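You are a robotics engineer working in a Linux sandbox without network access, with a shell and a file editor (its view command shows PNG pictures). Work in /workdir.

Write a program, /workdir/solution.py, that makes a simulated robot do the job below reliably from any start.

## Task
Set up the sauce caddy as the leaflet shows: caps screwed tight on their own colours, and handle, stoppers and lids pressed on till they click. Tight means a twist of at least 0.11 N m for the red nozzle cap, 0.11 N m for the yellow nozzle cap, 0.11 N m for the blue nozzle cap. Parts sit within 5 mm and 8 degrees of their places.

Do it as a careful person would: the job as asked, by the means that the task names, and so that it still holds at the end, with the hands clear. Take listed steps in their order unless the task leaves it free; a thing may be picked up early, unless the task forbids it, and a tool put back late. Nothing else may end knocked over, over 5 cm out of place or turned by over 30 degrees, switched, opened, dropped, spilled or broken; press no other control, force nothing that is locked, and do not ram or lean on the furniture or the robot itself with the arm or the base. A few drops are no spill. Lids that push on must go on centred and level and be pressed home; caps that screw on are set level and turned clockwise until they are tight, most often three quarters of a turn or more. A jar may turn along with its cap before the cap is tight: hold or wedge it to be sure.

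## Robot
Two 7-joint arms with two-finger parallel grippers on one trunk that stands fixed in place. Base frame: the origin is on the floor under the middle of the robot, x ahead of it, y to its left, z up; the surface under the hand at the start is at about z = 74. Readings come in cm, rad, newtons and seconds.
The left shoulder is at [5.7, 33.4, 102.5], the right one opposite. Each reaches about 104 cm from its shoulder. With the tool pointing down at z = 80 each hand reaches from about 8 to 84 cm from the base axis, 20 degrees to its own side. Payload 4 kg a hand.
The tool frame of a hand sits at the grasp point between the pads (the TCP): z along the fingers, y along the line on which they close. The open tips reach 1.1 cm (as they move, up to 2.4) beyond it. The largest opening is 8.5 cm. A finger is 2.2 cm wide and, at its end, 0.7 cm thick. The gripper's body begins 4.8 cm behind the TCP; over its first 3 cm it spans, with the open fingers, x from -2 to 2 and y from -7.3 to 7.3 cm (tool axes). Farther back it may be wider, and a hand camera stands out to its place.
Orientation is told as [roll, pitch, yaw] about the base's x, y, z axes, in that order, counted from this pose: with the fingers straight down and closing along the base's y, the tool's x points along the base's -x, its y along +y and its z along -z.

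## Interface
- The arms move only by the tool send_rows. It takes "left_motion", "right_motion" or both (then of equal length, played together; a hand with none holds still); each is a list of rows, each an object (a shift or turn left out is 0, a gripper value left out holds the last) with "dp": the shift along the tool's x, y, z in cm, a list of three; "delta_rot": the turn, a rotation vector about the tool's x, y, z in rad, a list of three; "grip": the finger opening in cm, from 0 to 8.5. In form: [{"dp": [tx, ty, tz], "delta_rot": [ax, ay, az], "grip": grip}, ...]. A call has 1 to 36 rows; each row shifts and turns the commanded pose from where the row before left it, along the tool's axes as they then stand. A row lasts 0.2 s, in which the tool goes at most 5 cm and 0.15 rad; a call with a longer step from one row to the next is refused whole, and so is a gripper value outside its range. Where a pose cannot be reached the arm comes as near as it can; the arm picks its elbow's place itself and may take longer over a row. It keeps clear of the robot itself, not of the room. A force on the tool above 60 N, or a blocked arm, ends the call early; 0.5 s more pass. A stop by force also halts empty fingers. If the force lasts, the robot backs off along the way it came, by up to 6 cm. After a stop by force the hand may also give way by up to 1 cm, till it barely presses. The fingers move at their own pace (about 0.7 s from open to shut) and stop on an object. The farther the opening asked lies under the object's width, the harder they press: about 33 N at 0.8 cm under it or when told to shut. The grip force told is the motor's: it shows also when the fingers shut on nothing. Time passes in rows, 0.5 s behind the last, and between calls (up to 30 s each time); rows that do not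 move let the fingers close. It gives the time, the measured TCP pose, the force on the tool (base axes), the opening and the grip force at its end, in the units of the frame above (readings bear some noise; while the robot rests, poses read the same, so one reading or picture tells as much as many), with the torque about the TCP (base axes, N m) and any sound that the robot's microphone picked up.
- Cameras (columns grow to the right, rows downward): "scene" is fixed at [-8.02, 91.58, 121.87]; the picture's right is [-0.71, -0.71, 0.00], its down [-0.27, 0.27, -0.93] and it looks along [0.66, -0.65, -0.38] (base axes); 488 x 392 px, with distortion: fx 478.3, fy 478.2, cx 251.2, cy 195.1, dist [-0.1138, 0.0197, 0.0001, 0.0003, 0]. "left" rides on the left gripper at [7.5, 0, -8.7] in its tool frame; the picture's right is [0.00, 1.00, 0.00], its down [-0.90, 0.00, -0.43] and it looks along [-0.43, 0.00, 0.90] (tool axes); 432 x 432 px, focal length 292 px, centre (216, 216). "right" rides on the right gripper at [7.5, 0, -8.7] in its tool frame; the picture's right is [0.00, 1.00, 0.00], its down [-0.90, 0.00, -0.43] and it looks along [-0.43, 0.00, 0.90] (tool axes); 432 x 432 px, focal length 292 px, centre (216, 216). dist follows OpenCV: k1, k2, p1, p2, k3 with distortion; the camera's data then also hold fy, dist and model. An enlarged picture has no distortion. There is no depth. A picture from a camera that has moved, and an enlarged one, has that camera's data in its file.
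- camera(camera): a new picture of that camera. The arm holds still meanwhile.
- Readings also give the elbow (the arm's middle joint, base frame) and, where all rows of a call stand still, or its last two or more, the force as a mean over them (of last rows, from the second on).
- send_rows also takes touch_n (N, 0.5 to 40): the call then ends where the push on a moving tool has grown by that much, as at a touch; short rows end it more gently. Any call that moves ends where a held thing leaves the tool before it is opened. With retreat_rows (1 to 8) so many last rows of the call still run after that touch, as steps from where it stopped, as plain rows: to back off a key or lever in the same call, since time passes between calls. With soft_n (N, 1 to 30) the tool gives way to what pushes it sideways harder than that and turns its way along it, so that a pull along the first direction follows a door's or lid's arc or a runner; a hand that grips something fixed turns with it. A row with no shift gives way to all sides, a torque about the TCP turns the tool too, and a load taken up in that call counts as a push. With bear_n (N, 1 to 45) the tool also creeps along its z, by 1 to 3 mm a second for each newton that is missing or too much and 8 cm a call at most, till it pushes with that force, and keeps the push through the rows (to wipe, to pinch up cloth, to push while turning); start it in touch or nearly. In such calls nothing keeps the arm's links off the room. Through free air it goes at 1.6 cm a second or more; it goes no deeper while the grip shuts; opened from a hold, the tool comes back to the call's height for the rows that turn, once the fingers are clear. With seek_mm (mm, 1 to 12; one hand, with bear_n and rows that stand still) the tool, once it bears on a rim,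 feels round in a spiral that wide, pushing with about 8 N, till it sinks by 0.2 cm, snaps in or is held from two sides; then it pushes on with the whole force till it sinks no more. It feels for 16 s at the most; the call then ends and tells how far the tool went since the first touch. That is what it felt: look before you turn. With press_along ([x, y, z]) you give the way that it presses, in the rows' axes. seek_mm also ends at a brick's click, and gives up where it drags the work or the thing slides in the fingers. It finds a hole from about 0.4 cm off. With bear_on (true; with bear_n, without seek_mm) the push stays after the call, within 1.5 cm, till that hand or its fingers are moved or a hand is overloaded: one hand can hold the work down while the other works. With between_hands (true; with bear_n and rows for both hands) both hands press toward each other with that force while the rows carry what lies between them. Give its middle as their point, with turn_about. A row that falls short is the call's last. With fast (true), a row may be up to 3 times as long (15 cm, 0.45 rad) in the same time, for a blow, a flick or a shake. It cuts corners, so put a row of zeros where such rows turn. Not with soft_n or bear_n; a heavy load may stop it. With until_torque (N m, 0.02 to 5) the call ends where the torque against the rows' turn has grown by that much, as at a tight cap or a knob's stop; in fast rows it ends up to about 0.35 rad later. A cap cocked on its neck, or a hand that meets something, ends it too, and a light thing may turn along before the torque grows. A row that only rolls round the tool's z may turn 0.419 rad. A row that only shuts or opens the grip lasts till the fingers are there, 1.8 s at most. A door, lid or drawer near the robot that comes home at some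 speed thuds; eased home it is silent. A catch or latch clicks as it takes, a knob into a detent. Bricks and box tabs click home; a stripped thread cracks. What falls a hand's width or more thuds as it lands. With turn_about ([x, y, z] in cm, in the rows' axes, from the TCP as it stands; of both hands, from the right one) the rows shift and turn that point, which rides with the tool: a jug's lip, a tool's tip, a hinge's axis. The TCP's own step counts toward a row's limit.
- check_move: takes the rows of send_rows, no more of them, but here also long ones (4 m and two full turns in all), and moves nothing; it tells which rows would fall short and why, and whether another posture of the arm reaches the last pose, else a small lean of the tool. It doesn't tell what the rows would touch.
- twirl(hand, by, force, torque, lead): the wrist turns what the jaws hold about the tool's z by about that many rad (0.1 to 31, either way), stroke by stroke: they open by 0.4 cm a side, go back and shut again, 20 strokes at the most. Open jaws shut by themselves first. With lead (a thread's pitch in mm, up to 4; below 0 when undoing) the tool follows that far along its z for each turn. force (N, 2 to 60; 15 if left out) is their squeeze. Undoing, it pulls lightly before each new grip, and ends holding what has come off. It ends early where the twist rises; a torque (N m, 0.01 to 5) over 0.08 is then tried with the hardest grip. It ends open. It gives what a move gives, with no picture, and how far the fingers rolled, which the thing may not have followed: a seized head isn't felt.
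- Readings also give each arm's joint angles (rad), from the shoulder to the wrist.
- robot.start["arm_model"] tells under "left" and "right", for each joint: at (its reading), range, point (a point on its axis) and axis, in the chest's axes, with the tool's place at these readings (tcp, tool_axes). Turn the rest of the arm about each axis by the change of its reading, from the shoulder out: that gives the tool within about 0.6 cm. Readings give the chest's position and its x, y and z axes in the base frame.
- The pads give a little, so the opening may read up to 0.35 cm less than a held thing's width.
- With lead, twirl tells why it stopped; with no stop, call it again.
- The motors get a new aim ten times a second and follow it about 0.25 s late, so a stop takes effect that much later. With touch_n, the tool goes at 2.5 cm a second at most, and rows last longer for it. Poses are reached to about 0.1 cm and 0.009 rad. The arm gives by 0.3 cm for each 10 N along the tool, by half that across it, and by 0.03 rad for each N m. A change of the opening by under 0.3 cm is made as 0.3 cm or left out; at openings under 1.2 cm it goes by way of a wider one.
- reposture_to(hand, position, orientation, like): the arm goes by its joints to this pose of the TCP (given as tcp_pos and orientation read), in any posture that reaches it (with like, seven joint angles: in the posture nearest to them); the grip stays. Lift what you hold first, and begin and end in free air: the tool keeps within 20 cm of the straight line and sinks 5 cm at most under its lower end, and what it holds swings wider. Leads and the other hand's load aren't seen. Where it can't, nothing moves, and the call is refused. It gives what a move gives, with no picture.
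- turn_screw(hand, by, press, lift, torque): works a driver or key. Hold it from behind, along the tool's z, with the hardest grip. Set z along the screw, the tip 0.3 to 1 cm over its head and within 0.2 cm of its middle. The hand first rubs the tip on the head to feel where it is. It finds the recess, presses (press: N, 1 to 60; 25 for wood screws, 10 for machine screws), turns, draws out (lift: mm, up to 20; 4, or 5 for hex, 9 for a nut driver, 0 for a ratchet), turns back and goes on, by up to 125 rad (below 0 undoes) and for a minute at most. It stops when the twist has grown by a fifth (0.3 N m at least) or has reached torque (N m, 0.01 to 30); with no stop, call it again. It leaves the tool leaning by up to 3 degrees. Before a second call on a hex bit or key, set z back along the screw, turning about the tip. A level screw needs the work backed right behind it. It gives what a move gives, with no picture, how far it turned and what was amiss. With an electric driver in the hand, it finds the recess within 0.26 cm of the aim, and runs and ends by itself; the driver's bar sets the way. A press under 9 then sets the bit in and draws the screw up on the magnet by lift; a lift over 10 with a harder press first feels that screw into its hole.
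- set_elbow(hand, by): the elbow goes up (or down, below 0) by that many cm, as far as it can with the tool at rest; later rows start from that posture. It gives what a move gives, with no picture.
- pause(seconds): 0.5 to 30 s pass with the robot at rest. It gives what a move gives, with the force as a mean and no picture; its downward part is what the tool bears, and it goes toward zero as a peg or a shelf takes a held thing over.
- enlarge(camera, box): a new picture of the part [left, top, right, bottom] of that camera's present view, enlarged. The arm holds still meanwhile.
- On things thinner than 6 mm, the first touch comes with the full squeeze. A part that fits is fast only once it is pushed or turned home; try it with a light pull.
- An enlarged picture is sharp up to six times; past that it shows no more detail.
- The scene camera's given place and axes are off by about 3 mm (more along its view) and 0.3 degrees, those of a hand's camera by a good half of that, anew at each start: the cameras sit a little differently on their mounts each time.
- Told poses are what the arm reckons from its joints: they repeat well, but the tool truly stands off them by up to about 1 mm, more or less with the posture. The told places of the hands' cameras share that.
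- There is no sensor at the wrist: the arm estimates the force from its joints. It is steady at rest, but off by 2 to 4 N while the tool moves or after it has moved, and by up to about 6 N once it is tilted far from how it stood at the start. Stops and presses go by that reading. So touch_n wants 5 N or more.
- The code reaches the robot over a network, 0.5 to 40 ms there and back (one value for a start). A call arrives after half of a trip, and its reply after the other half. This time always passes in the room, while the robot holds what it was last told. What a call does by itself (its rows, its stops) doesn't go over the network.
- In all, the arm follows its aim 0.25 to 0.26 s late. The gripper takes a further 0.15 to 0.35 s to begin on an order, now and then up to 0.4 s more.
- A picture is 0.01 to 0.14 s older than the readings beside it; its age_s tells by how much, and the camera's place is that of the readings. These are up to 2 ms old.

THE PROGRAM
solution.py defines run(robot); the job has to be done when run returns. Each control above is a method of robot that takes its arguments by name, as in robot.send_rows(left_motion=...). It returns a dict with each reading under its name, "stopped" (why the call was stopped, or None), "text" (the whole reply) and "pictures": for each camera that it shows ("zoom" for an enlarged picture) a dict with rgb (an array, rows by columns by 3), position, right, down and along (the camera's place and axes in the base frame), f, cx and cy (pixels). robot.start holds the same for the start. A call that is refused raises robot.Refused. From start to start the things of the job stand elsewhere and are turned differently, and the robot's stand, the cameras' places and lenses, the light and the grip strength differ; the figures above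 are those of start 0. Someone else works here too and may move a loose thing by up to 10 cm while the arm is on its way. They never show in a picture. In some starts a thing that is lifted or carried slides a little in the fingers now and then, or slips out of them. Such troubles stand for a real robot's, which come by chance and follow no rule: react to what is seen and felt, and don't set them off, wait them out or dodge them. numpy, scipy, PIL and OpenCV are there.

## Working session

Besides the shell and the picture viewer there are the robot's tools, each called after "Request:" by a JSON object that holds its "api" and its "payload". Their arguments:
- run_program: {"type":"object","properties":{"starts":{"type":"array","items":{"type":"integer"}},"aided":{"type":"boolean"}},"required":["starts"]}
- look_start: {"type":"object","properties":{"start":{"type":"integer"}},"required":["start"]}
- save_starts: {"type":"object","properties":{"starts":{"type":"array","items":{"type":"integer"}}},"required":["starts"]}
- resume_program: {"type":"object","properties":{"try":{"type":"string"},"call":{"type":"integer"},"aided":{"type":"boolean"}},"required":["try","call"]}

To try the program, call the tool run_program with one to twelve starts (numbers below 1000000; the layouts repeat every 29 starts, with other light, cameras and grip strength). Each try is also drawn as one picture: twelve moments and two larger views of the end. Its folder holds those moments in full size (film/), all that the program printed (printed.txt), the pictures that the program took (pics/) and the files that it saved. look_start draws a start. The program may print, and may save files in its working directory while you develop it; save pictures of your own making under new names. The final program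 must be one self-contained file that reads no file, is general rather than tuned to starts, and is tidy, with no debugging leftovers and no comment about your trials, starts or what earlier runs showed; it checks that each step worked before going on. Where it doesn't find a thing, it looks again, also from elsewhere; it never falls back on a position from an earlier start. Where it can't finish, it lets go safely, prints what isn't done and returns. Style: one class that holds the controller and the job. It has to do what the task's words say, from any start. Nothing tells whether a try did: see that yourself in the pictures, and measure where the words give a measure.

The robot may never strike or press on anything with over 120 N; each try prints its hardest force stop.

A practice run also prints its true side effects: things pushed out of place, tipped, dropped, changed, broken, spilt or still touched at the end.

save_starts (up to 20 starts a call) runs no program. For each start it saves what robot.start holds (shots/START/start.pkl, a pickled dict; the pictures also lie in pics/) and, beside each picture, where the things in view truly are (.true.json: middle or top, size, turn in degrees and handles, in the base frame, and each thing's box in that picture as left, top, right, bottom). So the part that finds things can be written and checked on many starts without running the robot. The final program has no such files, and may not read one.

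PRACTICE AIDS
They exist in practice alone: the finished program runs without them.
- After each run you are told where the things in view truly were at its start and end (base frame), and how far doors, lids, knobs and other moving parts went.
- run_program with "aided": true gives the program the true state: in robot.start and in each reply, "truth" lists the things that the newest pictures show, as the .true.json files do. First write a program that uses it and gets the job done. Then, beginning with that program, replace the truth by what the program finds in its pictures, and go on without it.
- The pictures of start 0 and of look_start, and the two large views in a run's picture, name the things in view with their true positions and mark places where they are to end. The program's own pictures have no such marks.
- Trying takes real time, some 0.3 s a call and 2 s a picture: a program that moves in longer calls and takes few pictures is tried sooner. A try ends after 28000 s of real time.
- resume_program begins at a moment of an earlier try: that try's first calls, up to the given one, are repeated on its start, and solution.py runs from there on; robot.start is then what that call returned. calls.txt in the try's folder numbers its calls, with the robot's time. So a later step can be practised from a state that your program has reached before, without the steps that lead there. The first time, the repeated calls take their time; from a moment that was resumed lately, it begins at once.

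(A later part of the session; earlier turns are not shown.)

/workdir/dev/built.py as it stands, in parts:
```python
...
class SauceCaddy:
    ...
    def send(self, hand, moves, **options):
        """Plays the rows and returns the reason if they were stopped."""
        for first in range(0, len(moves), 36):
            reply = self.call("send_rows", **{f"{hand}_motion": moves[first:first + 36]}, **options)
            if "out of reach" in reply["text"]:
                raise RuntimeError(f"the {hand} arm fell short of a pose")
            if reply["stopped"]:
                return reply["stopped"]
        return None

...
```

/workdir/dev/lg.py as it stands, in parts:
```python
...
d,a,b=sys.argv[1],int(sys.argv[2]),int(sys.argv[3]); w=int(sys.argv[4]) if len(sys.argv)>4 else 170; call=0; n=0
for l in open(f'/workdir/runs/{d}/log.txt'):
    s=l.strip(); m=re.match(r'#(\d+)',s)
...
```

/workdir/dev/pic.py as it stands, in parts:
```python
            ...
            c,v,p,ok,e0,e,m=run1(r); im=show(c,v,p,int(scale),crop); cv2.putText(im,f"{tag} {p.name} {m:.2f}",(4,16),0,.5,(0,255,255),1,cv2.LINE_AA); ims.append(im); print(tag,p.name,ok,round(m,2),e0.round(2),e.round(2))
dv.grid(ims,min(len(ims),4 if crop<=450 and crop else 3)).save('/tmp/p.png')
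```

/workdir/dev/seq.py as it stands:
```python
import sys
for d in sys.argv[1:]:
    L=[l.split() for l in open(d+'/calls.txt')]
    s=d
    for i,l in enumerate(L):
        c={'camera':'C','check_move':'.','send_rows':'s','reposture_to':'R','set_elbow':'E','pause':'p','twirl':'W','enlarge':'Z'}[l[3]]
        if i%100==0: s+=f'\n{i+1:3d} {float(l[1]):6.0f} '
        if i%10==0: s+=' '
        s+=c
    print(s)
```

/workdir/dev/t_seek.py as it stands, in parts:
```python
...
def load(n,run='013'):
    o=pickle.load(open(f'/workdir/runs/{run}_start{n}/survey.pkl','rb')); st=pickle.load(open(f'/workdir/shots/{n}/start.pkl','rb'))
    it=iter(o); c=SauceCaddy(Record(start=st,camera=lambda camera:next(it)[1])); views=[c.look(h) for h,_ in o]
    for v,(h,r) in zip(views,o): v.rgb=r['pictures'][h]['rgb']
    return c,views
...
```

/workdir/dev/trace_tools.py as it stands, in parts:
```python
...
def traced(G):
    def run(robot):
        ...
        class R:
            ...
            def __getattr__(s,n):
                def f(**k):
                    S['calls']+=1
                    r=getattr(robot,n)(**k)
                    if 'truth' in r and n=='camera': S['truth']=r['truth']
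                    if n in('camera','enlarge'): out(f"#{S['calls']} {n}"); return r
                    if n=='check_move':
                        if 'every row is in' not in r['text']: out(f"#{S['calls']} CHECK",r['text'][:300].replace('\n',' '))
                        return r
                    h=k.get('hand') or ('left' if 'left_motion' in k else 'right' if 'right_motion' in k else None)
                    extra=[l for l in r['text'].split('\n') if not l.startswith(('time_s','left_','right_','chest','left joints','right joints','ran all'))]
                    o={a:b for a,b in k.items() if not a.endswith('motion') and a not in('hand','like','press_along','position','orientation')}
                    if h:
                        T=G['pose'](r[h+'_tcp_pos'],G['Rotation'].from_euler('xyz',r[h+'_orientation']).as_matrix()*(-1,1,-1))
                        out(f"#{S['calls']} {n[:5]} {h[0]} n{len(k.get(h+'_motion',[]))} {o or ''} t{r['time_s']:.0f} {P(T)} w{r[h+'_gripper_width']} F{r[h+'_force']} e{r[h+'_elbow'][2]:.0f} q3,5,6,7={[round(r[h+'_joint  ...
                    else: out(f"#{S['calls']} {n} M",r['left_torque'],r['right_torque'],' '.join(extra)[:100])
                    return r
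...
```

```bash
cd /workdir && cat > dev/seg.py <<'E'
"""seg.py RUN PART [max] [width]: the log of one part's handling"""
import sys,re
d,p=sys.argv[1:3]; N=int(sys.argv[3]) if len(sys.argv)>3 else 80; w=int(sys.argv[4]) if len(sys.argv)>4 else 170; skip=int(sys.argv[5]) if len(sys.argv)>5 else 0
on=False;n=0
for l in open(f'/workdir/runs/{d}/log.txt'):
    s=l.strip()
    if s.startswith('> persist'): on=p in s
    if on and not s.endswith('camera'):
        n+=1
        if skip<n<=N+skip: print(re.sub(r' F\[.*?\]','',s).replace('send_ ','').replace('q3,5,6,7=','')[:w])
E
python3 dev/seg.py 030_start25 "chilli bottle" 45 260
```

```text
> persist chilli bottle @349s
> bring chilli bottle @349s
= next_move {hand=left width=4.96 opening=6.66 tilt=2.34 tool=[81.40 30.84 77.13|t45 y-4] local=[2.35 -0.00 -1.36|t46 y180] cost=8.33 goal=None} 30.9s
> pick chilli bottle {hand=left width=4.96 opening=6.66 tilt=2.34 tool=[81.40 30.84 77.13|t45 y-4] local=[2.35 -0.00 -1.36|t46 y180] cost=8.33 goal=None} @380s
#154 l n1  t255 [63.92 -3.54 96.24|t0 y177] w6.68 e122 [-0.2, 0.2, 1.7, -0.5]
#156 l n8  t257 [65.96 2.01 96.06|t7 y147] w6.68 e129 [-0.2, 0.3, 1.4, -0.0]
#158 l n8  t259 [68.23 8.56 95.92|t16 y111] w6.72 e133 [-0.3, 0.4, 1.1, 0.6]
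#160 l n8  t262 [70.55 15.15 95.73|t25 y72] w6.68 e135 [-0.4, 0.6, 0.9, 1.1]
#162 l n8  t264 [72.85 21.73 95.51|t34 y34] w6.72 e136 [-0.5, 0.9, 0.7, 1.6]
#164 l n8  t266 [75.14 28.34 95.29|t43 y4] w6.68 e136 [-0.4, 1.2, 0.4, 1.9]
#166 l n6  t268 [75.86 30.13 82.83|t45 y-4] w6.68 e129 [-0.4, 2.1, 0.5, 1.3]
= refit chilli bottle True m0.97 [78.73 31.17 76.48|t90 y-4] err -0.03,0.07,0.07 t90/91
#169 l n10 {'touch_n': 10} t272 [81.33 30.96 77.10|t45 y-4] w6.68 e124 [-0.3, 2.1, 0.4, 1.3]
#170 l n2  t273 [81.29 30.87 77.21|t45 y-3] w6.68 e123 [-0.4, 2.1, 0.4, 1.3]
#171 l n2  t274 [81.41 30.87 77.11|t45 y-4] w6.68 e123 [-0.3, 2.1, 0.4, 1.3]
#172 l n1  t275 [81.42 30.88 77.15|t45 y-4] w4.72 e123 [-0.3, 2.1, 0.4, 1.3]
#174 l n4 {'touch_n': 14} t277 [81.27 30.88 79.51|t45 y-4] w4.72 e125 [-0.3, 2.0, 0.4, 1.4]
= pick True 54.5s
> reposture left [46.00 -6.00 105.93|t71 y-80] @436s
#176 l n8  t281 [74.71 29.46 98.18|t45 y-4] w4.72 e137 [-0.5, 1.3, 0.5, 2.1]
#178 l n8  t283 [59.45 26.00 104.11|t45 y-4] w4.72 e144 [-0.6, 1.1, 0.5, 2.0]
#180 l n8  t285 [44.12 22.55 110.05|t45 y-4] w4.72 e143 [-0.6, 0.5, 0.6, 2.5]
#182 l n3  t287 [41.95 22.12 110.88|t45 y-4] w4.72 e143 [-0.6, 0.4, 0.6, 2.5]
! reposture Refused('it found no way there; nothing moved')
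! bring Refused('it found no way there; nothing moved')
> recover False @452s
> put_down left False @452s
> place left [78.73 31.17 76.48|t90 y-4] @452s
#185 l n8  t289 [55.21 24.99 105.80|t45 y-4] w2.56 e144 [-0.7, 1.0, 0.5, 2.1] heard: thud stopped in row 8 (left hand): the held thing left the tool; the commanded pose is now th
! place RuntimeError('the chilli bottle slipped out of the hand')
! put_down RuntimeError('the chilli bottle slipped out of the hand')
! recover RuntimeError('the chilli bottle slipped out of the hand')
> recover False @455s
> relocate chilli bottle False @455s
#186 l n1  t291 [55.21 25.00 105.81|t45 y-4] w8.53 e144 [-0.7, 1.0, 0.5, 2.1]
#188 l n8  t293 [54.94 24.17 105.42|t23 y7] w8.53 e143 [-0.8, 0.5, 1.0, 2.4]
#190 l n8  t295 [54.73 23.30 105.02|t0 y23] w8.53 e139 [-0.7, 0.3, 1.5, 2.3]
#193 l n15  t298 [58.58 20.93 105.04|t0 y92] w8.53 e137 [-0.4, 0.2, 1.5, 1.2]
#196 l n15  t302 [62.20 23.51 105.02|t0 y160] w8.53 e136 [-0.1, 0.1, 1.6, 0.1]
= refit tray True m0.88 [60.75 -3.33 74.84|t0 y-3]
> identify chilli bottle (view,view,view) @471s
= seek chilli bottle [51.28 27.11 77.28|t90 y-5] err 0.01,0.06,0.08 t90/91 1.7s
= identify True 1.7s
> bring chilli bottle @473s
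= next_move {hand=left width=4.96 opening=6.66 tilt=1.80 tool=[55.44 26.56 78.17|t16 y-5] local=[4.28 0.00 -0.08|t77 y0] cost=6.19 goal=None} 4.4s
```

```bash
cd /workdir && python3 dev/seg.py 030_start27 "chilli bottle" 400 210 | grep -v "^#" | head -70
```

```text
> persist chilli bottle @342s
> bring chilli bottle @342s
= next_move {hand=left width=4.96 opening=6.66 tilt=0.80 tool=[38.27 52.21 77.14|t44 y-89] local=[-6.19 0.00 6.93|t46 y-0] cost=4.73 goal=[56.90 5.06 75.25|t0 y-1]} 3.6s
> pick chilli bottle {hand=left width=4.96 opening=6.66 tilt=0.80 tool=[38.27 52.21 77.14|t44 y-89] local=[-6.19 0.00 6.93|t46 y-0] cost=4.73 goal=[56.90 5.06 75.25|t0 y-1]} @346s
= refit chilli bottle True m0.83 [38.46 43.31 76.48|t90 y91] err -0.06,0.46,0.18 t90/91
= refit pink jar False m0.12 [52.58 -28.47 74.80|t0 y-142] err -0.02,0.03,0.00 t0/0
> relocate pink jar @372s
= refit tray True m0.91 [53.76 -0.95 74.85|t0 y-1]
> identify pink jar (view,view,view) @407s
= seek pink jar [52.55 -28.51 74.80|t0 y-176] err -0.05,-0.01,-0.00 t0/0 3.5s
= identify True 3.5s
= pick False 64.6s
= next_move {hand=left width=4.96 opening=6.66 tilt=0.80 tool=[38.27 52.58 77.14|t44 y-89] local=[-6.19 0.00 6.93|t46 y-0] cost=4.83 goal=[56.91 4.99 75.25|t0 y-1]} 3.6s
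> pick chilli bottle {hand=left width=4.96 opening=6.66 tilt=0.80 tool=[38.27 52.58 77.14|t44 y-89] local=[-6.19 0.00 6.93|t46 y-0] cost=4.83 goal=[56.91 4.99 75.25|t0 y-1]} @414s
= refit chilli bottle True m0.82 [38.45 43.44 76.48|t90 y91] err -0.08,0.59,0.18 t90/91
= refit pink jar False m0.11 [52.55 -28.51 74.80|t0 y-176] err -0.05,-0.01,-0.00 t0/0
> relocate pink jar @436s
= refit tray True m0.92 [53.77 -0.96 74.84|t0 y-1]
> identify pink jar (view,view,view) @462s
= seek pink jar [52.56 -28.52 74.80|t0 y-8] err -0.04,-0.02,0.00 t0/0 3.5s
= identify True 3.5s
= pick False 51.2s
= next_move {hand=left width=4.96 opening=6.66 tilt=0.80 tool=[38.25 52.71 77.13|t44 y-89] local=[-6.19 0.00 6.93|t46 y-0] cost=4.83 goal=[56.92 4.99 75.24|t0 y-1]} 3.6s
> pick chilli bottle {hand=left width=4.96 opening=6.66 tilt=0.80 tool=[38.25 52.71 77.13|t44 y-89] local=[-6.19 0.00 6.93|t46 y-0] cost=4.83 goal=[56.92 4.99 75.24|t0 y-1]} @469s
= refit chilli bottle True m0.82 [38.49 43.44 76.48|t90 y91] err -0.06,0.59,0.17 t90/91
= refit pink jar False m0.09 [52.56 -28.52 74.80|t0 y-8] err -0.04,-0.02,0.00 t0/0
> relocate pink jar @489s
= refit tray True m0.94 [53.76 -0.96 74.84|t0 y-1]
> identify pink jar (view,view,view) @510s
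= seek pink jar [52.56 -28.53 74.80|t0 y-169] err -0.04,-0.03,0.00 t0/0 3.4s
= identify True 3.4s
= pick False 44.1s
= next_move {hand=left width=4.96 opening=6.66 tilt=0.80 tool=[38.26 52.71 77.13|t44 y-89] local=[-6.19 0.00 6.93|t46 y-0] cost=4.83 goal=[56.92 4.98 75.24|t0 y-1]} 3.5s
> pick chilli bottle {hand=left width=4.96 opening=6.66 tilt=0.80 tool=[38.26 52.71 77.13|t44 y-89] local=[-6.19 0.00 6.93|t46 y-0] cost=4.83 goal=[56.92 4.98 75.24|t0 y-1]} @517s
= refit chilli bottle True m0.83 [38.47 43.44 76.48|t90 y91] err -0.07,0.59,0.17 t90/91
= refit pink jar False m0.15 [52.56 -28.53 74.80|t0 y-169] err -0.04,-0.03,0.00 t0/0
> relocate pink jar @541s
= refit tray True m0.94 [53.78 -0.94 74.84|t0 y-1]
> identify pink jar (view,view,view) @561s
= seek pink jar [52.56 -28.51 74.80|t0 y-180] err -0.04,-0.01,0.00 t0/0 3.5s
= identify True 3.5s
= pick False 48.2s
= next_move {hand=left width=4.96 opening=6.66 tilt=0.80 tool=[38.26 52.71 77.13|t44 y-89] local=[-6.19 0.00 6.93|t46 y-0] cost=4.83 goal=[56.94 5.00 75.24|t0 y-1]} 3.5s
> pick chilli bottle {hand=left width=4.96 opening=6.66 tilt=0.80 tool=[38.26 52.71 77.13|t44 y-89] local=[-6.19 0.00 6.93|t46 y-0] cost=4.83 goal=[56.94 5.00 75.24|t0 y-1]} @568s
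= refit chilli bottle True m0.82 [38.47 43.46 76.48|t90 y91] err -0.07,0.60,0.17 t90/91
= refit pink jar False m0.10 [52.56 -28.51 74.80|t0 y-180] err -0.04,-0.01,0.00 t0/0
> relocate pink jar @588s
= refit tray True m0.94 [53.77 -0.96 74.83|t0 y-1]
> identify pink jar (view,view,view) @610s
= seek pink jar [52.55 -28.51 74.80|t0 y-3] err -0.05,-0.01,0.00 t0/0 3.6s
= identify True 3.6s
= pick False 45.4s
! bring RuntimeError('the chilli bottle could not be brought to its place')
> recover False @614s
> relocate chilli bottle False @614s
> identify tray (view,view,view) @636s
= seek tray None NONE 0.0s
= identify False 0.0s
> identify chilli bottle (view,view,view) @636s
= seek chilli bottle [38.46 42.93 76.48|t90 y91] err -0.09,0.08,0.18 t90/91 1.7s
= identify True 1.7s
> bring chilli bottle @638s
= next_move {hand=left width=4.96 opening=6.66 tilt=0.80 tool=[38.12 52.19 77.13|t45 y-89] local=[-6.19 0.00 6.93|t46 y-0] cost=5.24 goal=[56.93 4.98 75.24|t0 y-1]} 3.9s
> pick chilli bottle {hand=left width=4.96 opening=6.66 tilt=0.80 tool=[38.12 52.19 77.13|t45 y-89] local=[-6.19 0.00 6.93|t46 y-0] cost=5.24 goal=[56.93 4.98 75.24|t0 y-1]} @642s
= refit chilli bottle True m0.83 [38.44 43.37 76.48|t90 y91] err -0.10,0.51,0.18 t90/91
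= refit pink jar False m0.14 [52.55 -28.51 74.80|t0 y-3] err -0.05,-0.01,0.00 t0/0
> relocate pink jar @656s
= refit tray True m0.96 [53.77 -0.97 74.83|t0 y-1]
> identify pink jar (view,view,view) @680s
= seek pink jar [52.56 -28.53 74.80|t0 y-174] err -0.04,-0.03,0.00 t0/0 3.9s
```

```bash
cd /workdir && python3 dev/seq.py runs/029_start21 runs/029_start25 && python3 dev/seq.py runs/029_start241 | head -4 && cat > dev/pics.py <<'E'
"""pics.py RUN first count: the program's pictures, by their order"""
import glob,sys,cv2,numpy as np
fs=sorted(glob.glob(f'/workdir/runs/{sys.argv[1]}/pics/*.png'),key=lambda f:int(f.split('/')[-1].split('_')[0]))
a=int(sys.argv[2]); fs=fs[a:][:int(sys.argv[3])]; T=[]
for f in fs:
    im=cv2.resize(cv2.imread(f),(360,360)); cv2.putText(im,f.split('/')[-1][:-4],(5,20),0,.6,(0,0,255),2); T.append(im)
while len(T)%4: T.append(T[0]*0)
cv2.imwrite('/tmp/p.png',np.vstack([np.hstack(T[i:i+4]) for i in range(0,len(T),4)]))
E
python3 dev/pics.py 029_start21 -8 8; python3 - <<'E'
import pickle
s=pickle.load(open('/workdir/shots/0/start.pkl','rb'))
m=s['arm_model']['left']
print([ (j['range']) for j in (m['joints'] if 'joints' in m else [])] or m.keys())
E
```

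```text
runs/029_start21
  1      0  CC.sR.sC.s C.sC.sC.sC .sC.sR.sC. sEC.sC.sC. sC.sCs.sC. ss.s.sC.sC s.ss.sC.sR s.s.s.s.s. sC.ss.s.s. s.s.s.s.s.
101    153  s.sC.sCss. ss.sC.s.s. sRs.sC.sss .s.ss.sC.s C.sCs.s.s. s.s.sE.sE. sEC.ssss.s ......sE
runs/029_start25
  1      0  CC.sR.sC.s C.sC.sC.sC .sC.sR.sEC .sC.sC.sC. sC.sCs.sC. ss.s.sC.sC ss.ss.sCs. sC.ss.s.sC .sC.ss.sCs .sC.ss.s.s
101    156  C.sCs.ss.s Cs.sC.s.ss ss.s.sRs.s EC.ss.s.sC .sCs.ss.sC s.s.sC.ss. s.s.s.s.s. s.s.s.sC.s s.ss.sCs.s .s.sC.sC.s
201    305  .sCs.s.s.s .s.sC.ss.s .s.s.s.s.s .s.s.sC.s. ss.sCs.s.s E.sC.sC.s. sC.s.s.s.s C.sC.sC.sC .sC.sC.sRs .sEC.sC.sC
301    444  .sC.sC.sC. sRs.s.s.sE C.sss.s.s. s.s.s.s.s. s.sC.s.ss. sCs.s.s.sC .sC.s.sC.s .s.s.sC.sC .sC.sC.sC. sC.sR.sEC.
401    591  sC.sC.sC.s C.sC.sRs.s .s.sEC.ss. s.s.s.s.s. s.s.s.sC.s .ss.sCs.s. s.sC.sC.s. sC.s.s.s.s C.sC.sC.sC .sC.sC.sR.
501    737  sEC.sEC.sC .sC.sC.sC. sRs.s.s.sE C.ss.s.s.s .s.s.s.s.s .sC.sss.ss .sCs.s.s.s C.sC.s.sC. s.s.s.sC.s C.sC.sC.sC
601    877  .sC.sR.sEC .sC.sC.sC. sC.sC.sRs. s.sE.sC.ss sss.s.s.s. s.s.s.s.s. sC.s.ss.sC s.s.s.sC.s C.s.sC.s.s .s.sC.sC.s
701   1023  C.sC.sC.sC .sR.sEC.sC .sC.sC.sC. sC.sRs.s.s .sEC.sss.s .s.s.s.s.s .s.s.s.s.s .s.s.ssR.s R
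runs/029_start241
  1      0  CC.sR.sR.s C.sC.sC.sC .sC.sC.sR. sEC.sC.sC. sC.sC.sCs. sC.sss.ss. ss.sC.sC.s C.sCs.sC.s ss.s.sC.sC .ss.sCs.sC
101    161  .ss.s.sC.s Cs.ss.sCs. sC.sss.s.s C.sC.ss.sC s.sC.s.sss s.ss.sC.ss .s.s.sR.sC .sC.sC.sC. sEC.sC.sC. sC.sC.sRs.
201    301  sEC.s.sC.s .sC.sC.sC. sC.sR.sC.s EC.sC.sC.s C.sC.sR.sE C.s.sC.sC. sC.sC.sC.s R.sC.sC.sC .sC.sEC.sC .sC.sC.sC.
dict_keys(['at', 'range', 'point', 'axis', 'slides', 'tcp', 'tool_axes'])
```

View /tmp/p.png

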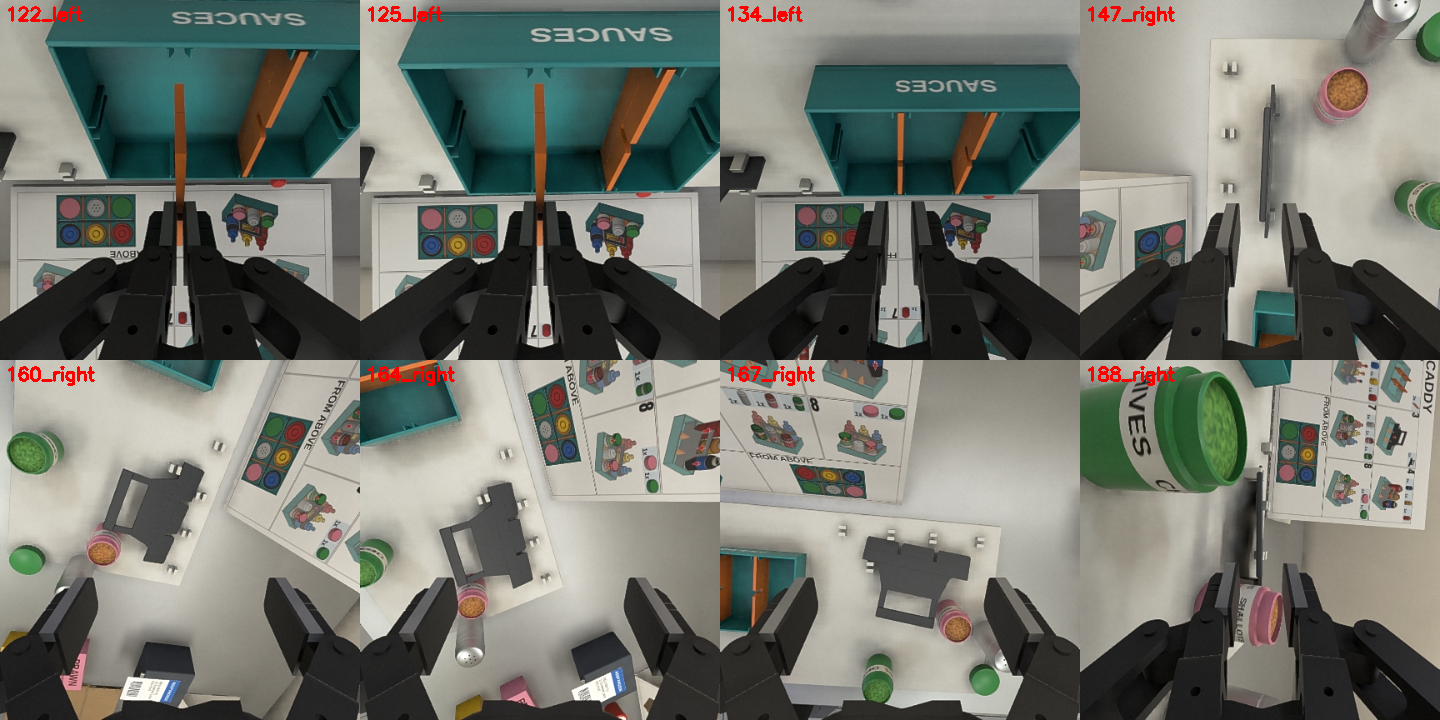

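```bash
cd /workdir && sed -n '744,790p' runs/029_start25/calls.txt | sed 's/ s / /;s/send_rows/s/;s/check_move/./' | tr '\n' ';'; echo; python3 - <<'E'
import pickle,numpy as np
s=pickle.load(open('/workdir/shots/0/start.pkl','rb'))
for h in ('left','right'):
  m=s['arm_model'][h]
  print(m['range'])
E
cat > solution.py <<'E'
def run(robot):
    print(robot.start['text'][:1500])
E
cat dev/trace_tools.py | head -150; cat dev/exp_b.py | head -40
```

```text
744 1112.4 camera;745 1112.5 .;746 1116.4 s;747 1117.4 s;748 1119.2 s;749 1119.2 .;750 1120.9 s;751 1122.5 .;752 1124.8 s;753 1124.8 .;754 1127.0 s;755 1127.0 .;756 1129.1 s;757 1129.1 .;758 1130.2 s;759 1130.5 .;760 1132.6 s;761 1132.6 .;762 1134.8 s;763 1134.9 .;764 1137.0 s;765 1137.0 .;766 1138.7 s;767 1138.8 .;768 1140.4 s;769 1140.5 .;770 1142.2 s;771 1142.3 .;772 1144.5 s;773 1144.6 .;774 1146.3 s;775 1146.3 .;776 1153.2 s;777 1154.3 s;778 1162.3 reposture_to;779 1162.4 .;780 1166.3 s;781 1169.3 reposture_to;
[[-3.05433, 3.05433], [-2.19911, 2.19911], [-3.05433, 3.05433], [0.03491, 2.53073], [-3.05433, 3.05433], [-2.04204, 2.04204], [-3.05433, 3.05433]]
[[-3.05433, 3.05433], [-2.19911, 2.19911], [-3.05433, 3.05433], [0.03491, 2.53073], [-3.05433, 3.05433], [-2.04204, 2.04204], [-3.05433, 3.05433]]
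"""dev only: wraps the solution with logging"""
import time,pickle,functools,traceback,os,json,numpy as np
NAMES={'peanut bottle':'peanut sauce bottle','chilli bottle':'chilli sauce bottle','soy bottle':'sweet soy sauce bottle','handle':'black carrying handle','shaker':'steel pepper shaker','green jar':'green topping jar','pink jar':'pink topping jar','green lid':'green jar lid'}
for c in('red','yellow','blue'): NAMES[c+' cap']=c+' nozzle cap'; NAMES[c+' stopper']=c+' tip stopper'
def traced(G):
    def run(robot):
        C=G['SauceCaddy']; log=open('log.txt','w'); t0=time.time(); S=dict(depth=0,truth={},calls=0,pics=0,c=None)
        opt=json.load(open('/workdir/dev/opt.json')) if os.path.exists('/workdir/dev/opt.json') else {}
        def out(*a): print('  '*S['depth']+' '.join(str(x) for x in a),file=log,flush=True)
        def P(T): return '[%.2f %.2f %.2f|t%.0f y%.0f]'%(*T[:3,3],np.degrees(min(G['tilt_of'](T),np.pi-G['tilt_of'](T))),np.degrees(np.arctan2(-T[0,1],T[1,1])))
        def err(p):
            if p.T is None: return 'NONE'
            ts=[t for t in S['truth'] if t['name']==NAMES.get(p.name) or ('divider' in p.name and 'divider' in t['name'])]
            if not ts: return ''
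            m=G['middle_of'](p); t=min(ts,key=lambda t:np.linalg.norm(m-t['centre'])); d=m-t['centre']
            return 'err %.2f,%.2f,%.2f t%.0f/%s'%(*d,np.degrees(G['tilt_of'](p.T)),t['tilt'])
        def F(x):
            if isinstance(x,np.ndarray) and x.shape==(4,4): return P(x)
            if hasattr(x,'name'): return x.name
            if hasattr(x,'image'): return 'view'
            if hasattr(x,'__dict__'): return '{'+' '.join(f'{k}={F(v)}' for k,v in vars(x).items())+'}'
            if isinstance(x,(float,np.floating)): return '%.2f'%x
            if isinstance(x,np.ndarray): return str(x.round(2).tolist())
            if isinstance(x,(list,tuple)): return '('+','.join(F(v) for v in x[:3])+')' if len(x)<4 else f'<{len(x)}>'
            return str(x)[:90]
        class R:
            start=robot.start; Refused=robot.Refused
            def __getattr__(s,n):
                def f(**k):
                    S['calls']+=1
                    r=getattr(robot,n)(**k)
                    if 'truth' in r and n=='camera': S['truth']=r['truth']
                    if n in('camera','enlarge'): out(f"#{S['calls']} {n}"); return r
                    if n=='check_move':
                        if 'every row is in' not in r['text']: out(f"#{S['calls']} CHECK",r['text'][:300].replace('\n',' '))
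                        return r
                    h=k.get('hand') or ('left' if 'left_motion' in k else 'right' if 'right_motion' in k else None)
                    extra=[l for l in r['text'].split('\n') if not l.startswith(('time_s','left_','right_','chest','left joints','right joints','ran all'))]
                    o={a:b for a,b in k.items() if not a.endswith('motion') and a not in('hand','like','press_along','position','orientation')}
                    if h:
                        T=G['pose'](r[h+'_tcp_pos'],G['Rotation'].from_euler('xyz',r[h+'_orientation']).as_matrix()*(-1,1,-1))
                        out(f"#{S['calls']} {n[:5]} {h[0]} n{len(k.get(h+'_motion',[]))} {o or ''} t{r['time_s']:.0f} {P(T)} w{r[h+'_gripper_width']} F{r[h+'_force']} e{r[h+'_elbow'][2]:.0f} q3,5,6,7={[round(r[h+'_joint angles'][i],1) for i in(2,4,5,6)]}",' '.join(extra)[:400 if n=='twirl' else 100].replace('the force on the tool changed by as much as was asked; the commanded pose','TOUCH'))
                    else: out(f"#{S['calls']} {n} M",r['left_torque'],r['right_torque'],' '.join(extra)[:100])
                    return r
                return f
        def things(): return {t.name:{k:getattr(t,k) for k in('T','mounted','fast','holds')} for t in(c.board,c.leaflet,c.tray,*c.parts)}
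        def wrap(n,quiet=False):
            f=getattr(C,n)
            @functools.wraps(f)
            def g(self,*a,**k):
                t=time.time(); a0=a
                if not quiet: out(f'> {n}',*[F(x) for x in a],f'@{t-t0:.0f}s')
                if n in('refit','refit_load') and len(a)==2 and not S.get('inref'):
                    v=a[1]; rec=dict(kind=n,arg=a[0] if n=='refit_load' else a[0].name,call=S['calls'],truth=S['truth'],things=things(),fixtures=[(i,T) for i,(_,T) in enumerate(self.fixtures)],state={k:x for k,x in self.state.items() if k.startswith(('left','right'))},
                        held={h:l and {**vars(l),'part':l.part.name} for h,l in self.held.items()},view=dict(hand=v.hand,told=v.told,T=v.T,f=v.f,centre=v.centre,size=v.size),white=self.white,
                        png=G['cv2'].imencode('.png',(v.image*self.white).round().clip(0,255).astype(np.uint8))[1])
                    with open('fits.pkl','ab') as fh: pickle.dump(rec,fh)
                S['depth']+=1
                try: r=f(self,*a,**k)
                except Exception as e:
                    S['depth']-=1; out(f'! {n}',repr(e)[:300]); raise
                S['depth']-=1
                if n in('refit','refit_load'):
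                    a=(a[0],a[1]); p=self.root(a[0]) if n=='refit' else self.held[a[0]].part
                    out(f'= {n} {p.name} {r is None or r} m{self.match(p,p.T,list(a0[1:])):.2f} {P(p.T)} {err(p)}', P(self.held[a[0]].local) if n=='refit_load' else '')
                    if opt.get('draw'):
                        import dv; v=a[1]; v.rgb=(v.image*self.white).clip(0,255).astype(np.uint8); dv.Image.fromarray(dv.draw(v,[(e.shape,e.T) for e in self.stack(p)[:1 if p is self.tray else 9]],1.5)).save(f"fit{S['calls']:04d}_{n}.jpg")
                elif n=='seek': out(f'= seek {a[0].name}',F(r),err(G['Record'](**{**vars(a[0]),'T':r})),f'{time.time()-t:.1f}s')
                elif quiet or r is not None: out(f'= {n}',F(r),f'{time.time()-t:.1f}s')
                return r
            setattr(C,n,g)
        for n in 'survey relocate pick place release bring press start_thread tighten twist_test screw recover persist reposture take_over inspect put_down identify check_hanging withdraw make_room push centre'.split():
            if hasattr(C,n): wrap(n)
        for n in 'refit refit_load next_move best_touch best_push best_stroke seek'.split(): wrap(n,True)
        ins=C.inspect; lr=C.look_round
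        def look_round(self,item):
            S['round']=lr(self,item); S['nr']=S.get('nr',0)+1
            pickle.dump(dict(item=item.name,things=things(),truth=S['truth'],views=[dict(hand=v.hand,told=v.told,T=v.T,f=v.f,centre=v.centre,size=v.size,image=(v.image*100).round().astype(np.uint8),hands=[(None,T) for _,T in v.hands]) for v in S['round']]),open(f"round{S['calls']:04d}.pkl",'wb'))
            return list(S['round'])
        def inspect(self):
            ins(self); out('INSPECT',*[f"{p.name}:{self.match(p,p.T,S['round']):.2f}" for p in self.known(self.leaflet)])
        C.inspect=inspect; C.look_round=look_round
        ov=C.overview
        def overview(self,views,scatter):
            ov(self,views,scatter)
            if not S.get('saved'):
                S['saved']=1; pickle.dump([(v.hand,v.told,(v.image*100).round().astype(np.uint8)) for v in views],open('views.pkl','wb'))
        C.overview=overview
        ce=C.check_hole; cn=C.check_notch; sh=G['shows_hole']
        def shows_hole(v,p):
            r=sh(v,p); S['nz']=S.get('nz',0)+1
            pickle.dump(dict(view={k:getattr(v,k) for k in('T','f','centre','size')},image=(v.image*100).round().astype(np.uint8),T=p.T,name=p.name,truth=S['truth']),open(f"zoom{S['calls']:04d}.pkl",'wb')); return r
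        def check_ends(self,p):
            T=p.T; (cn if 'divider' in p.name else ce)(self,p); out('= check_ends',p.name,'FLIPPED' if T[:3,2]@p.T[:3,2]<0 else 'kept',err(p))
        G['shows_hole']=shows_hole; C.check_hole=C.check_notch=check_ends
        if opt.get('drop'):
            pk=C.pick; D=opt['drop']; rng=np.random.default_rng([D['seed'],int(abs(robot.start['left_tcp_pos'][0])*100)]); done=set()
            def pick(self,part,move):
                giving=any(self.held.values()); r=pk(self,part,move); key=(part.name,len(self.stack(part)))
                if r and not giving and key not in done:
                    done.add(key)
                    if rng.random()<D['p'].get(part.name.split()[-1]+'+'*(key[1]>1),0):
                        h=move.hand; high=rng.uniform(*D['h']); tilt=rng.uniform(*D['tilt'])*rng.choice([-1,1]); way=rng.uniform(0,7)
                        if 'lid' in part.name or 'stopper' in part.name or 'cap' in part.name: tilt*=D.get('more',1)
                        out('DROP',part.name,'h%.1f tilt%.2f'%(high,tilt)); T=G['raised'](self.tcp(h),high); self.glide(h,T); room=self.room(h)[1]
                        for k in range(12):
                            T2=G['nudged'](T,np.r_[0,0,0,np.cos(way+k*.53),np.sin(way+k*.53),0]*tilt)
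                            if all(room(U)>.5 and G['strain'](h,U)<9 for U in G['steps']([T,T2],1,.1)):
                                try: self.glide(h,T2); break
                                except RuntimeError: pass
                        self.held[h]=None; self.grip(h,self.opening(h)+1.5); self.call('pause',seconds=1); self.update(part,self.settled(part,part.T)); S['rec']=S.get('rec',0)-1
                        raise RuntimeError('TEST')
                return r
            C.pick=pick
            G['print']=lambda s:None if 'TEST' in s else print(s)
        c=C(R())
        rc=C.recover
        def recover(self,*a):
            S['rec']=S.get('rec',0)+1
            if S['rec']>opt.get('setbacks',99): raise SystemExit
            return rc(self,*a)
        C.recover=recover
        def save(tag):
            st={k:getattr(c,k) for k in('mount_error','parked','snaps')}; st['things']={t.name:{k:getattr(t,k) for k in('T','mounted','fast','holds')} for t in(c.board,c.leaflet,c.tray,*c.parts)}
            st['fixtures']=c.fixtures; st['call']=S['calls']; pickle.dump(st,open(f'state_{tag}.pkl','wb'))
        ps=C.persist
        def persist(self,part):
            save(part.name.replace(' ','_')); out(f"STATE {part.name} after call {S['calls']}")
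            if opt.get('until')==part.name: raise SystemExit
            r=ps(self,part)
            if not G['is_done'](part) and not opt.get('drop'): raise SystemExit
        C.persist=persist
        if opt.get('resume'):
            st=pickle.load(open(opt['resume'],'rb')); C.survey=lambda self:None
            for k in('mount_error','parked','snaps','fixtures'): setattr(c,k,st[k])
            for t in(c.board,c.leaflet,c.tray,*c.parts): vars(t).update({k:v for k,v in st['things'][t.name].items() if k!='holds'})
            S['calls']=st['call']
        if opt.get('exp'):
            ns=dict(G); ns['out']=out; exec(open('/workdir/dev/'+opt['exp']).read(),ns); c.run=lambda:ns['exp'](c)
        try: c.run()
        except SystemExit: pass
        except Exception: out(traceback.format_exc()); print(traceback.format_exc()[-600:])
        out('END',time.time()-t0,c.state['time_s']); print('real %.0f s, robot %.0f s, calls %d'%(time.time()-t0,c.state['time_s'],S['calls']))
    return run
def exp(c):
    C=type(c); nm=C.next_move; mr=C.make_room; S=dict(force=None); done=set()
    def next_move(self,part):
        if 'lid' in part.name and part.name not in done:
            done.add(part.name); out('FORCED FLIP',part.name)
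            if tilt_of(part.T)<.05: self.update(part,part.T@turned_over(part))
        if 'divider' in part.name and .5<tilt_of(part.T)<2.6 and part.name not in done:
            done.add(part.name); S['force']=part; return None
        return nm(self,part)
    def make_room(self,part):
        if S['force'] is part: S['force']=None; out('FORCED PUSH',part.name); return self.push(part)
        return mr(self,part)
    C.next_move,C.make_room=next_move,make_room
    c.survey()
    for p in c.parts[:3]: c.persist(p)
    for p in c.parts[3:]:
        if tilt_of(p.T)>1.2: out('FORCED PUSH',p.name); c.attempt(c.push,p)
    for p in c.parts:
        if 'pink' in p.name: c.persist(p)
    for h in SIDE: c.attempt(c.withdraw,h)
    print([p.name for p in c.parts if is_done(p)])
```

```bash
cd /workdir && cat dev/head.py && grep -n "    def " dev/see.py && sed -n '/def refit(/,/def check_hole/p;/def look_round/,$p' dev/see.py
```

```text
class SauceCaddy:
    """Finds the caddy's parts with the hand cameras and puts them together."""

    def __init__(self, robot):
        self.robot, self.state = robot, dict(robot.start)
        self.mount_error = {hand: np.zeros(6) for hand in SIDE}
        self.held, self.parked = dict.fromkeys(SIDE), dict.fromkeys(SIDE, False)
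        self.random, self.setbacks, self.snaps = np.random.default_rng(0), 0, 0
        self.white = None
        self.board = thing("board", slab(2 * BOARD_SIZE[0], 2 * BOARD_SIZE[1], BOARD - TABLE, "white"))
        self.leaflet = thing("leaflet", slab(0.3, 42, 30, "white"))
        self.tray = thing("tray", tray_shape())
        self.parts = leaflet_steps(self.tray)
        self.fixtures, self.barred = [], []

    def opening(self, hand):
        return float(np.clip(self.state[f"{hand}_gripper_width"], 0, 8.5))

    def joints(self, hand):
        return np.array(self.state[f"{hand}_joint angles"])

    def solid_of(self, hand):
        return gripper(round(self.opening(hand), 1)).whole, self.tcp(hand)

    def known(self, *excluded):
        return [item for item in (self.leaflet, self.tray, *self.parts)
                if item.T is not None and not any(item is other for other in excluded)]

    def loose(self, *excluded):
        return [part for part in self.known(self.leaflet, self.tray, *excluded) if not (part.mounted or part.lost)]

    def others(self, *excluded):
        return [(item.shape, item.T) for item in self.known(*excluded)]

    def stack(self, item):
        """The item with all that is mounted on it."""
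        return [item] + [each for part in self.parts if part.mounted and part.base is item for each in self.stack(part)]

    def skin_of(self, item):
        """Points in the item's frame all over it and what is mounted on it."""
        return np.vstack([apply(inverse(item.T) @ each.T, each.skin) for each in self.stack(item)])

    def root(self, item):
        """The bottle or jar that the item is mounted on, or else the item itself."""
        return self.root(item.base) if item.mounted and item.base is not self.tray else item

    def update(self, item, T):
        """Notes the item's new pose. What is mounted on it goes along."""
        for each in self.stack(item)[1:]:
            each.T = T @ inverse(item.T) @ each.T
        item.T = T
4:    def view_of(self, hand, picture):
13:    def look(self, hand):
18:    def clearest(self, item, T, views, count):
25:    def edges(self, item, T, views, reach):
32:    def fit(self, item, T, views, doubt, reaches, frame=None):
48:    def match(self, item, T, views):
54:    def calibrate(self, views):
81:    def beyond_board(self, points):
86:    def over_table(self, points):
90:    def settled(self, item, T):
103:    def evidence(self, item, view):
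124:    def likely_spots(self, views, maps, height, count):
136:    def edge_lean(self, item, spot):
143:    def attitudes(self, item):
150:    def guesses(self, item, views, maps, group):
164:    def is_borne(self, item, T):
169:    def seek(self, item, views, least=0.55, upset=False):
197:    def view_facing(self, part, axis):
214:    def check_hole(self, part):
223:    def check_notch(self, divider):
230:    def find_board(self, views):
234:    def find_leaflet(self, views):
245:    def find_parts(self, views, least):
251:    def view_over(self, hand, spot, bearing, height=105):
259:    def overview(self, views, scatter):
269:    def survey(self):
292:    def best_fit(self, item, T, views, doubts, frame=None):
299:    def refit(self, item, *views):
311:    def refit_load(self, hand, *views):
323:    def look_round(self, item):
330:    def identify(self, item, views):
348:    def relocate(self, item, widely=False):
    def refit(self, item, *views):
        """Corrects the pose of a thing, and of what it is fixed to, from close views. Tells whether it is there."""
        item = self.root(item)
        for hand, load in self.held.items():
            if load and load.part is item:
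                self.refit_load(hand, *views)
                return True
        quality, T = self.best_fit(item, item.T, views, [rest_doubt(item.T, slack) for slack in (0.4, 2)])
        if quality > 0.4:
            self.update(item, T)
        return quality > 0.4

    def refit_load(self, hand, *views):
        """Corrects the pose of the part in the hand, which may have slid."""
        load, tcp = self.held[hand], self.tcp(hand)
        swivel, skew = 0.4 / load.part.shape.bound, 0.1 if is_shallow(load.part, load.grasped) else 0.005
        doubts = (0.15, 0.04, 0.1, skew, 0.02, 0.005), (0.5, 0.1, 0.8, skew + 0.015, swivel, 0.02)
        if by_edges(load.part, load.width):
            doubts = [(slack, slack, slack, 0.1, 0.1, 0.05) for slack in (0.2, 0.5)]
        quality, T = self.best_fit(load.part, tcp @ load.grasped, views, doubts, backed(tcp, -2))
        if quality > 0.4:
            load.local = inverse(tcp) @ T
            self.update(load.part, T)

    def look_round(self, item):
    def look_round(self, item):
        """Views of the item's last known place from three sides."""
        """Views of the item's last known place from three sides."""
        busy = [hand for hand in SIDE if self.held[hand]]
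        busy = [hand for hand in SIDE if self.held[hand]]
        hand = busy[0] if busy else "left" if item.T[1, 3] > 0 else "right"
        hand = busy[0] if busy else "left" if item.T[1, 3] > 0 else "right"
        return [self.view_over(hand, middle_of(item) - turn(Z * bearing) @ X * 4, bearing, 105 + 5 * len(busy))
        return [self.view_over(hand, middle_of(item) - turn(Z * bearing) @ X * 4, bearing, 105 + 5 * len(busy))
                for bearing in SIDE[hand] * np.array([0.4, 1.6, 2.8])]
                for bearing in SIDE[hand] * np.array([0.4, 1.6, 2.8])]


    def identify(self, item, views):
    def identify(self, item, views):
        """Notes where the views show the item: loose somewhere or on its seat. Tells whether they show it."""
        """Notes where the views show the item: loose somewhere or on its seat. Tells whether they show it."""
        T = self.seek(item, views, 0.65 if item.mounted else 0.55 if len(views) < 4 else 0.5, bool(item.holds))
        T = self.seek(item, views, 0.65 if item.mounted else 0.55 if len(views) < 4 else 0.5, bool(item.holds))
        if item.base is not None and item.base.T is not None:
        if item.base is not None and item.base.T is not None:
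            seat = item.T if item.mounted else seat_of(item)
            seat = item.T if item.mounted else seat_of(item)
            if T is None or norm(T[:3, 3] - seat[:3, 3]) < 1.2:
            if T is None or norm(T[:3, 3] - seat[:3, 3]) < 1.2:
                near = self.fit(item, seat, views, (0.2, 0.2, 0.2, 0.01, 0.01, 0.01), (0.4, 0.3, 0.2))
                near = self.fit(item, seat, views, (0.2, 0.2, 0.2, 0.01, 0.01, 0.01), (0.4, 0.3, 0.2))
                alike = item.shape.colours[0] == item.base.shape.colours[0] and not item.mounted
                alike = item.shape.colours[0] == item.base.shape.colours[0] and not item.mounted
                least = (0.65 if alike else 0.45) if T is None else self.match(item, T, views) - 0.1
                least = (0.65 if alike else 0.45) if T is None else self.match(item, T, views) - 0.1
                if T is not None and tilt_of(T) < 0.1 or self.match(item, near, views) > least:
                if T is not None and tilt_of(T) < 0.1 or self.match(item, near, views) > least:
                    self.update(item, seat)
                    self.update(item, seat)
                    item.mounted = True
                    item.mounted = True
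                    return True
                    return True
        if T is not None:
        if T is not None:
            self.update(item, T)
            self.update(item, T)
            item.mounted, item.fast, item.upset = False, False, True
            item.mounted, item.fast, item.upset = False, False, True
        return T is not None
        return T is not None


    def relocate(self, item, widely=False):
    def relocate(self, item, widely=False):
        """Finds a thing again that may not be where it was, first round that place and then all over the board."""
        """Finds a thing again that may not be where it was, first round that place and then all over the board."""
        views, item.lost = [] if item.T is None else self.look_round(item), False
        views, item.lost = [] if item.T is None else self.look_round(item), False
        for scatter in (None, 0, 1)[widely or not views:]:
        for scatter in (None, 0, 1)[widely or not views:]:
            if scatter is not None:
            if scatter is not None:
                if any(self.held.values()):
                if any(self.held.values()):
                    break
                    break
                self.overview(views, scatter)
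                self.overview(views, scatter)
            near = self.clearest(self.tray, self.tray.T, views, 6)
            near = self.clearest(self.tray, self.tray.T, views, 6)
            found = near and self.refit(self.tray, *near) and self.match(self.tray, self.tray.T, near) > 0.6
            found = near and self.refit(self.tray, *near) and self.match(self.tray, self.tray.T, near) > 0.6
            found = found or self.identify(self.tray, views)
            found = found or self.identify(self.tray, views)
            if found if item is self.tray else self.identify(item, views):
            if found if item is self.tray else self.identify(item, views):
                return
                return
        item.lost = True
        item.lost = True
        raise RuntimeError(f"the {item.name} is nowhere to be seen")
        raise RuntimeError(f"the {item.name} is nowhere to be seen")
```

Request:
{"api": "resume_program", "payload": {"try": "029_start25", "call": 766}}

```text
start 25: the program ran to its end; ended at 1131 s after 0 calls; force stops 0; side effects: caddy red bottle is still touched; picture: runs/031_start25/film.png
truly, at the start (base frame, cm): short orange divider middle [70.3, -23.0, 76.8], turned -93.0 degrees; short orange divider middle [69.6, -38.0, 76.8], turned -93.0 degrees; chilli sauce bottle middle [84.7, 30.7, 76.4], turned -94.0 degrees; peanut sauce bottle middle [51.0, 37.6, 80.7], turned -44.0 degrees; sweet soy sauce bottle middle [73.0, 18.2, 80.7], turned -136.0 degrees; green topping jar middle [59.2, -17.7, 78.2], turned 163.0 degrees; pink topping jar middle [59.9, -29.4, 78.2], turned 96.0 degrees; steel pepper shaker middle [55.7, -37.5, 79.2], turned -114.0 degrees; black carrying handle middle [64.5,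 -30.2, 81.0], turned -93.0 degrees; red nozzle cap middle [59.4, 40.0, 76.6], turned 12.0 degrees; red tip stopper middle [70.6, -2.2, 75.8], turned 143.0 degrees; yellow nozzle cap middle [46.6, -2.0, 76.9], turned 61.0 degrees; yellow tip stopper middle [70.3, 27.7, 75.8], turned 78.0 degrees; blue nozzle cap middle [42.0, 6.4, 76.5], turned -159.0 degrees; blue tip stopper middle [43.6, 24.1, 75.0], turned 59.0 degrees; green jar lid middle [43.2, -34.3, 75.6], turned -25.0 degrees
truly, at the end (base frame, cm): short orange divider middle [60.7, -6.4, 77.2], turned -3.0 degrees; short orange divider middle [61.0, -0.4, 77.2], turned -3.0 degrees; chilli sauce bottle middle [82.3, 31.7, 79.8], turned -66.0 degrees; peanut sauce bottle middle [63.9, -3.5, 81.1], turned -96.0 degrees; sweet soy sauce bottle middle [73.0, 18.2, 80.7], turned -136.0 degrees; green topping jar middle [59.2, -17.7, 78.2], turned 163.0 degrees; pink topping jar middle [59.9, -29.4, 78.2], turned 96.0 degrees; steel pepper shaker middle [55.7, -37.5, 79.2], turned -114.0 degrees; black carrying handle middle [60.8, -3.4, 81.4], turned 87.0 degrees; red nozzle cap middle [59.4, 40.0, 76.6], turned 12.0 degrees; red tip stopper middle [70.6, -2.2, 75.8], turned 143.0 degrees; yellow nozzle cap middle [46.6, -2.0, 76.9], turned 61.0 degrees; yellow tip stopper middle [70.3, 27.7, 75.8], turned 78.0 degrees; blue nozzle cap middle [42.0, 6.4, 76.5], turned -159.0 degrees; blue tip stopper middle [43.6, 24.1, 75.0], turned 59.0 degrees; green jar lid middle [43.2, -34.3, 75.6], turned -25.0 degrees
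time_s: 1131.3
left_tcp_pos: [83.06, 30.76, 84.2]
left_orientation: [0.298, -0.82, -0.232]
left_force: [1.5, -2.4, 0.7]
left_torque: [0.26, 0.58, 0.41]
left_gripper_width: 4.72
left_finger_force: 42.1
left_joint angles: [-0.077, 0.955, -0.332, 1.489, 1.983, 0.426, 1.417]
left_elbow: [40.1, 36.2, 126.89]
right_tcp_pos: [30.0, -54.0, 108.0]
right_orientation: [-0.002, 0.001, -1.599]
right_force: [-1.2, -2.1, -1.2]
right_torque: [0.38, -0.09, -0.14]
right_gripper_width: 8.53
right_finger_force: 0.1
right_joint angles: [-1.929, 0.229, -1.442, 1.698, 0.229, 1.421, 1.998]
right_elbow: [1.88, -40.89, 143.59]
left joints allow a turn about the tool's z of: [2.967, -5.934]
chest position: [-0.0, 0.0, 102.48]
chest axes: [[1.0, 0.0, 0.0], [0.0, 1.0, 0.0], [0.0, 0.0, 1.0]]
stops so far: 1
stopped in row 3 (left hand): the arm was blocked; the commanded pose is now the measured one
```

Request:
{"api": "resume_program", "payload": {"try": "029_start21", "call": 171}}

```text
start 21: the program ran to its end; ended at 243 s after 0 calls; force stops 0; side effects: caddy handle is still touched; picture: runs/032_start21/film.png
truly, at the start (base frame, cm): short orange divider middle [80.2, -10.3, 76.8], turned -76.0 degrees; short orange divider middle [83.8, -24.9, 76.8], turned -76.0 degrees; chilli sauce bottle middle [49.7, 39.9, 80.7], turned -176.0 degrees; peanut sauce bottle middle [69.3, 41.7, 80.7], turned 92.0 degrees; sweet soy sauce bottle middle [65.2, 29.6, 80.7], turned 133.0 degrees; green topping jar middle [58.3, -19.8, 78.2], turned 34.0 degrees; pink topping jar middle [71.4, -28.0, 78.2], turned -73.0 degrees; steel pepper shaker middle [70.0, -35.8, 79.2], turned 33.0 degrees; black carrying handle middle [76.6, -18.9, 81.0], turned -76.0 degrees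; red nozzle cap middle [42.8, 23.9, 76.9], turned -98.0 degrees; red tip stopper middle [74.3, 16.8, 75.8], turned 66.0 degrees; yellow nozzle cap middle [54.5, 19.3, 76.9], turned -53.0 degrees; yellow tip stopper middle [44.2, 11.7, 75.0], turned -102.0 degrees; blue nozzle cap middle [41.9, 38.2, 76.9], turned 108.0 degrees; blue tip stopper middle [57.5, 46.6, 75.8], turned -136.0 degrees; green jar lid middle [61.9, -38.4, 75.6], turned 169.0 degrees
truly, at the end (base frame, cm): short orange divider middle [66.1, 2.6, 77.2], turned 14.0 degrees; short orange divider middle [64.7, 8.4, 77.2], turned -166.0 degrees; chilli sauce bottle middle [49.7, 39.9, 80.7], turned -176.0 degrees; peanut sauce bottle middle [69.3, 41.7, 80.7], turned 92.0 degrees; sweet soy sauce bottle middle [65.2, 29.6, 80.7], turned 133.0 degrees; green topping jar middle [58.3, -19.8, 78.2], turned 34.0 degrees; pink topping jar middle [71.4, -28.0, 78.2], turned -73.0 degrees; steel pepper shaker middle [70.0, -35.8, 79.2], turned 33.0 degrees; black carrying handle middle [75.0, -19.5, 79.9], turned -80.0 degrees; red nozzle cap middle [42.8, 23.9, 76.9], turned -98.0 degrees; red tip stopper middle [74.3, 16.8, 75.8], turned 66.0 degrees; yellow nozzle cap middle [54.5, 19.3, 76.9], turned -53.0 degrees; yellow tip stopper middle [44.2, 11.7, 75.0], turned -102.0 degrees; blue nozzle cap middle [41.9, 38.2, 76.9], turned 108.0 degrees; blue tip stopper middle [57.5, 46.6, 75.8], turned -136.0 degrees; green jar lid middle [61.9, -38.4, 75.6], turned 169.0 degrees
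right hand would fall short: row 15, 16 (row 15: joint 4, 7 at its end (1 is at the shoulder); short by 2.1 cm and 0.0 rad; no clear posture reaches the last pose from here; it does with the tool turned by [-0.14, 0.209, 0.017] rad about the base axes)
```

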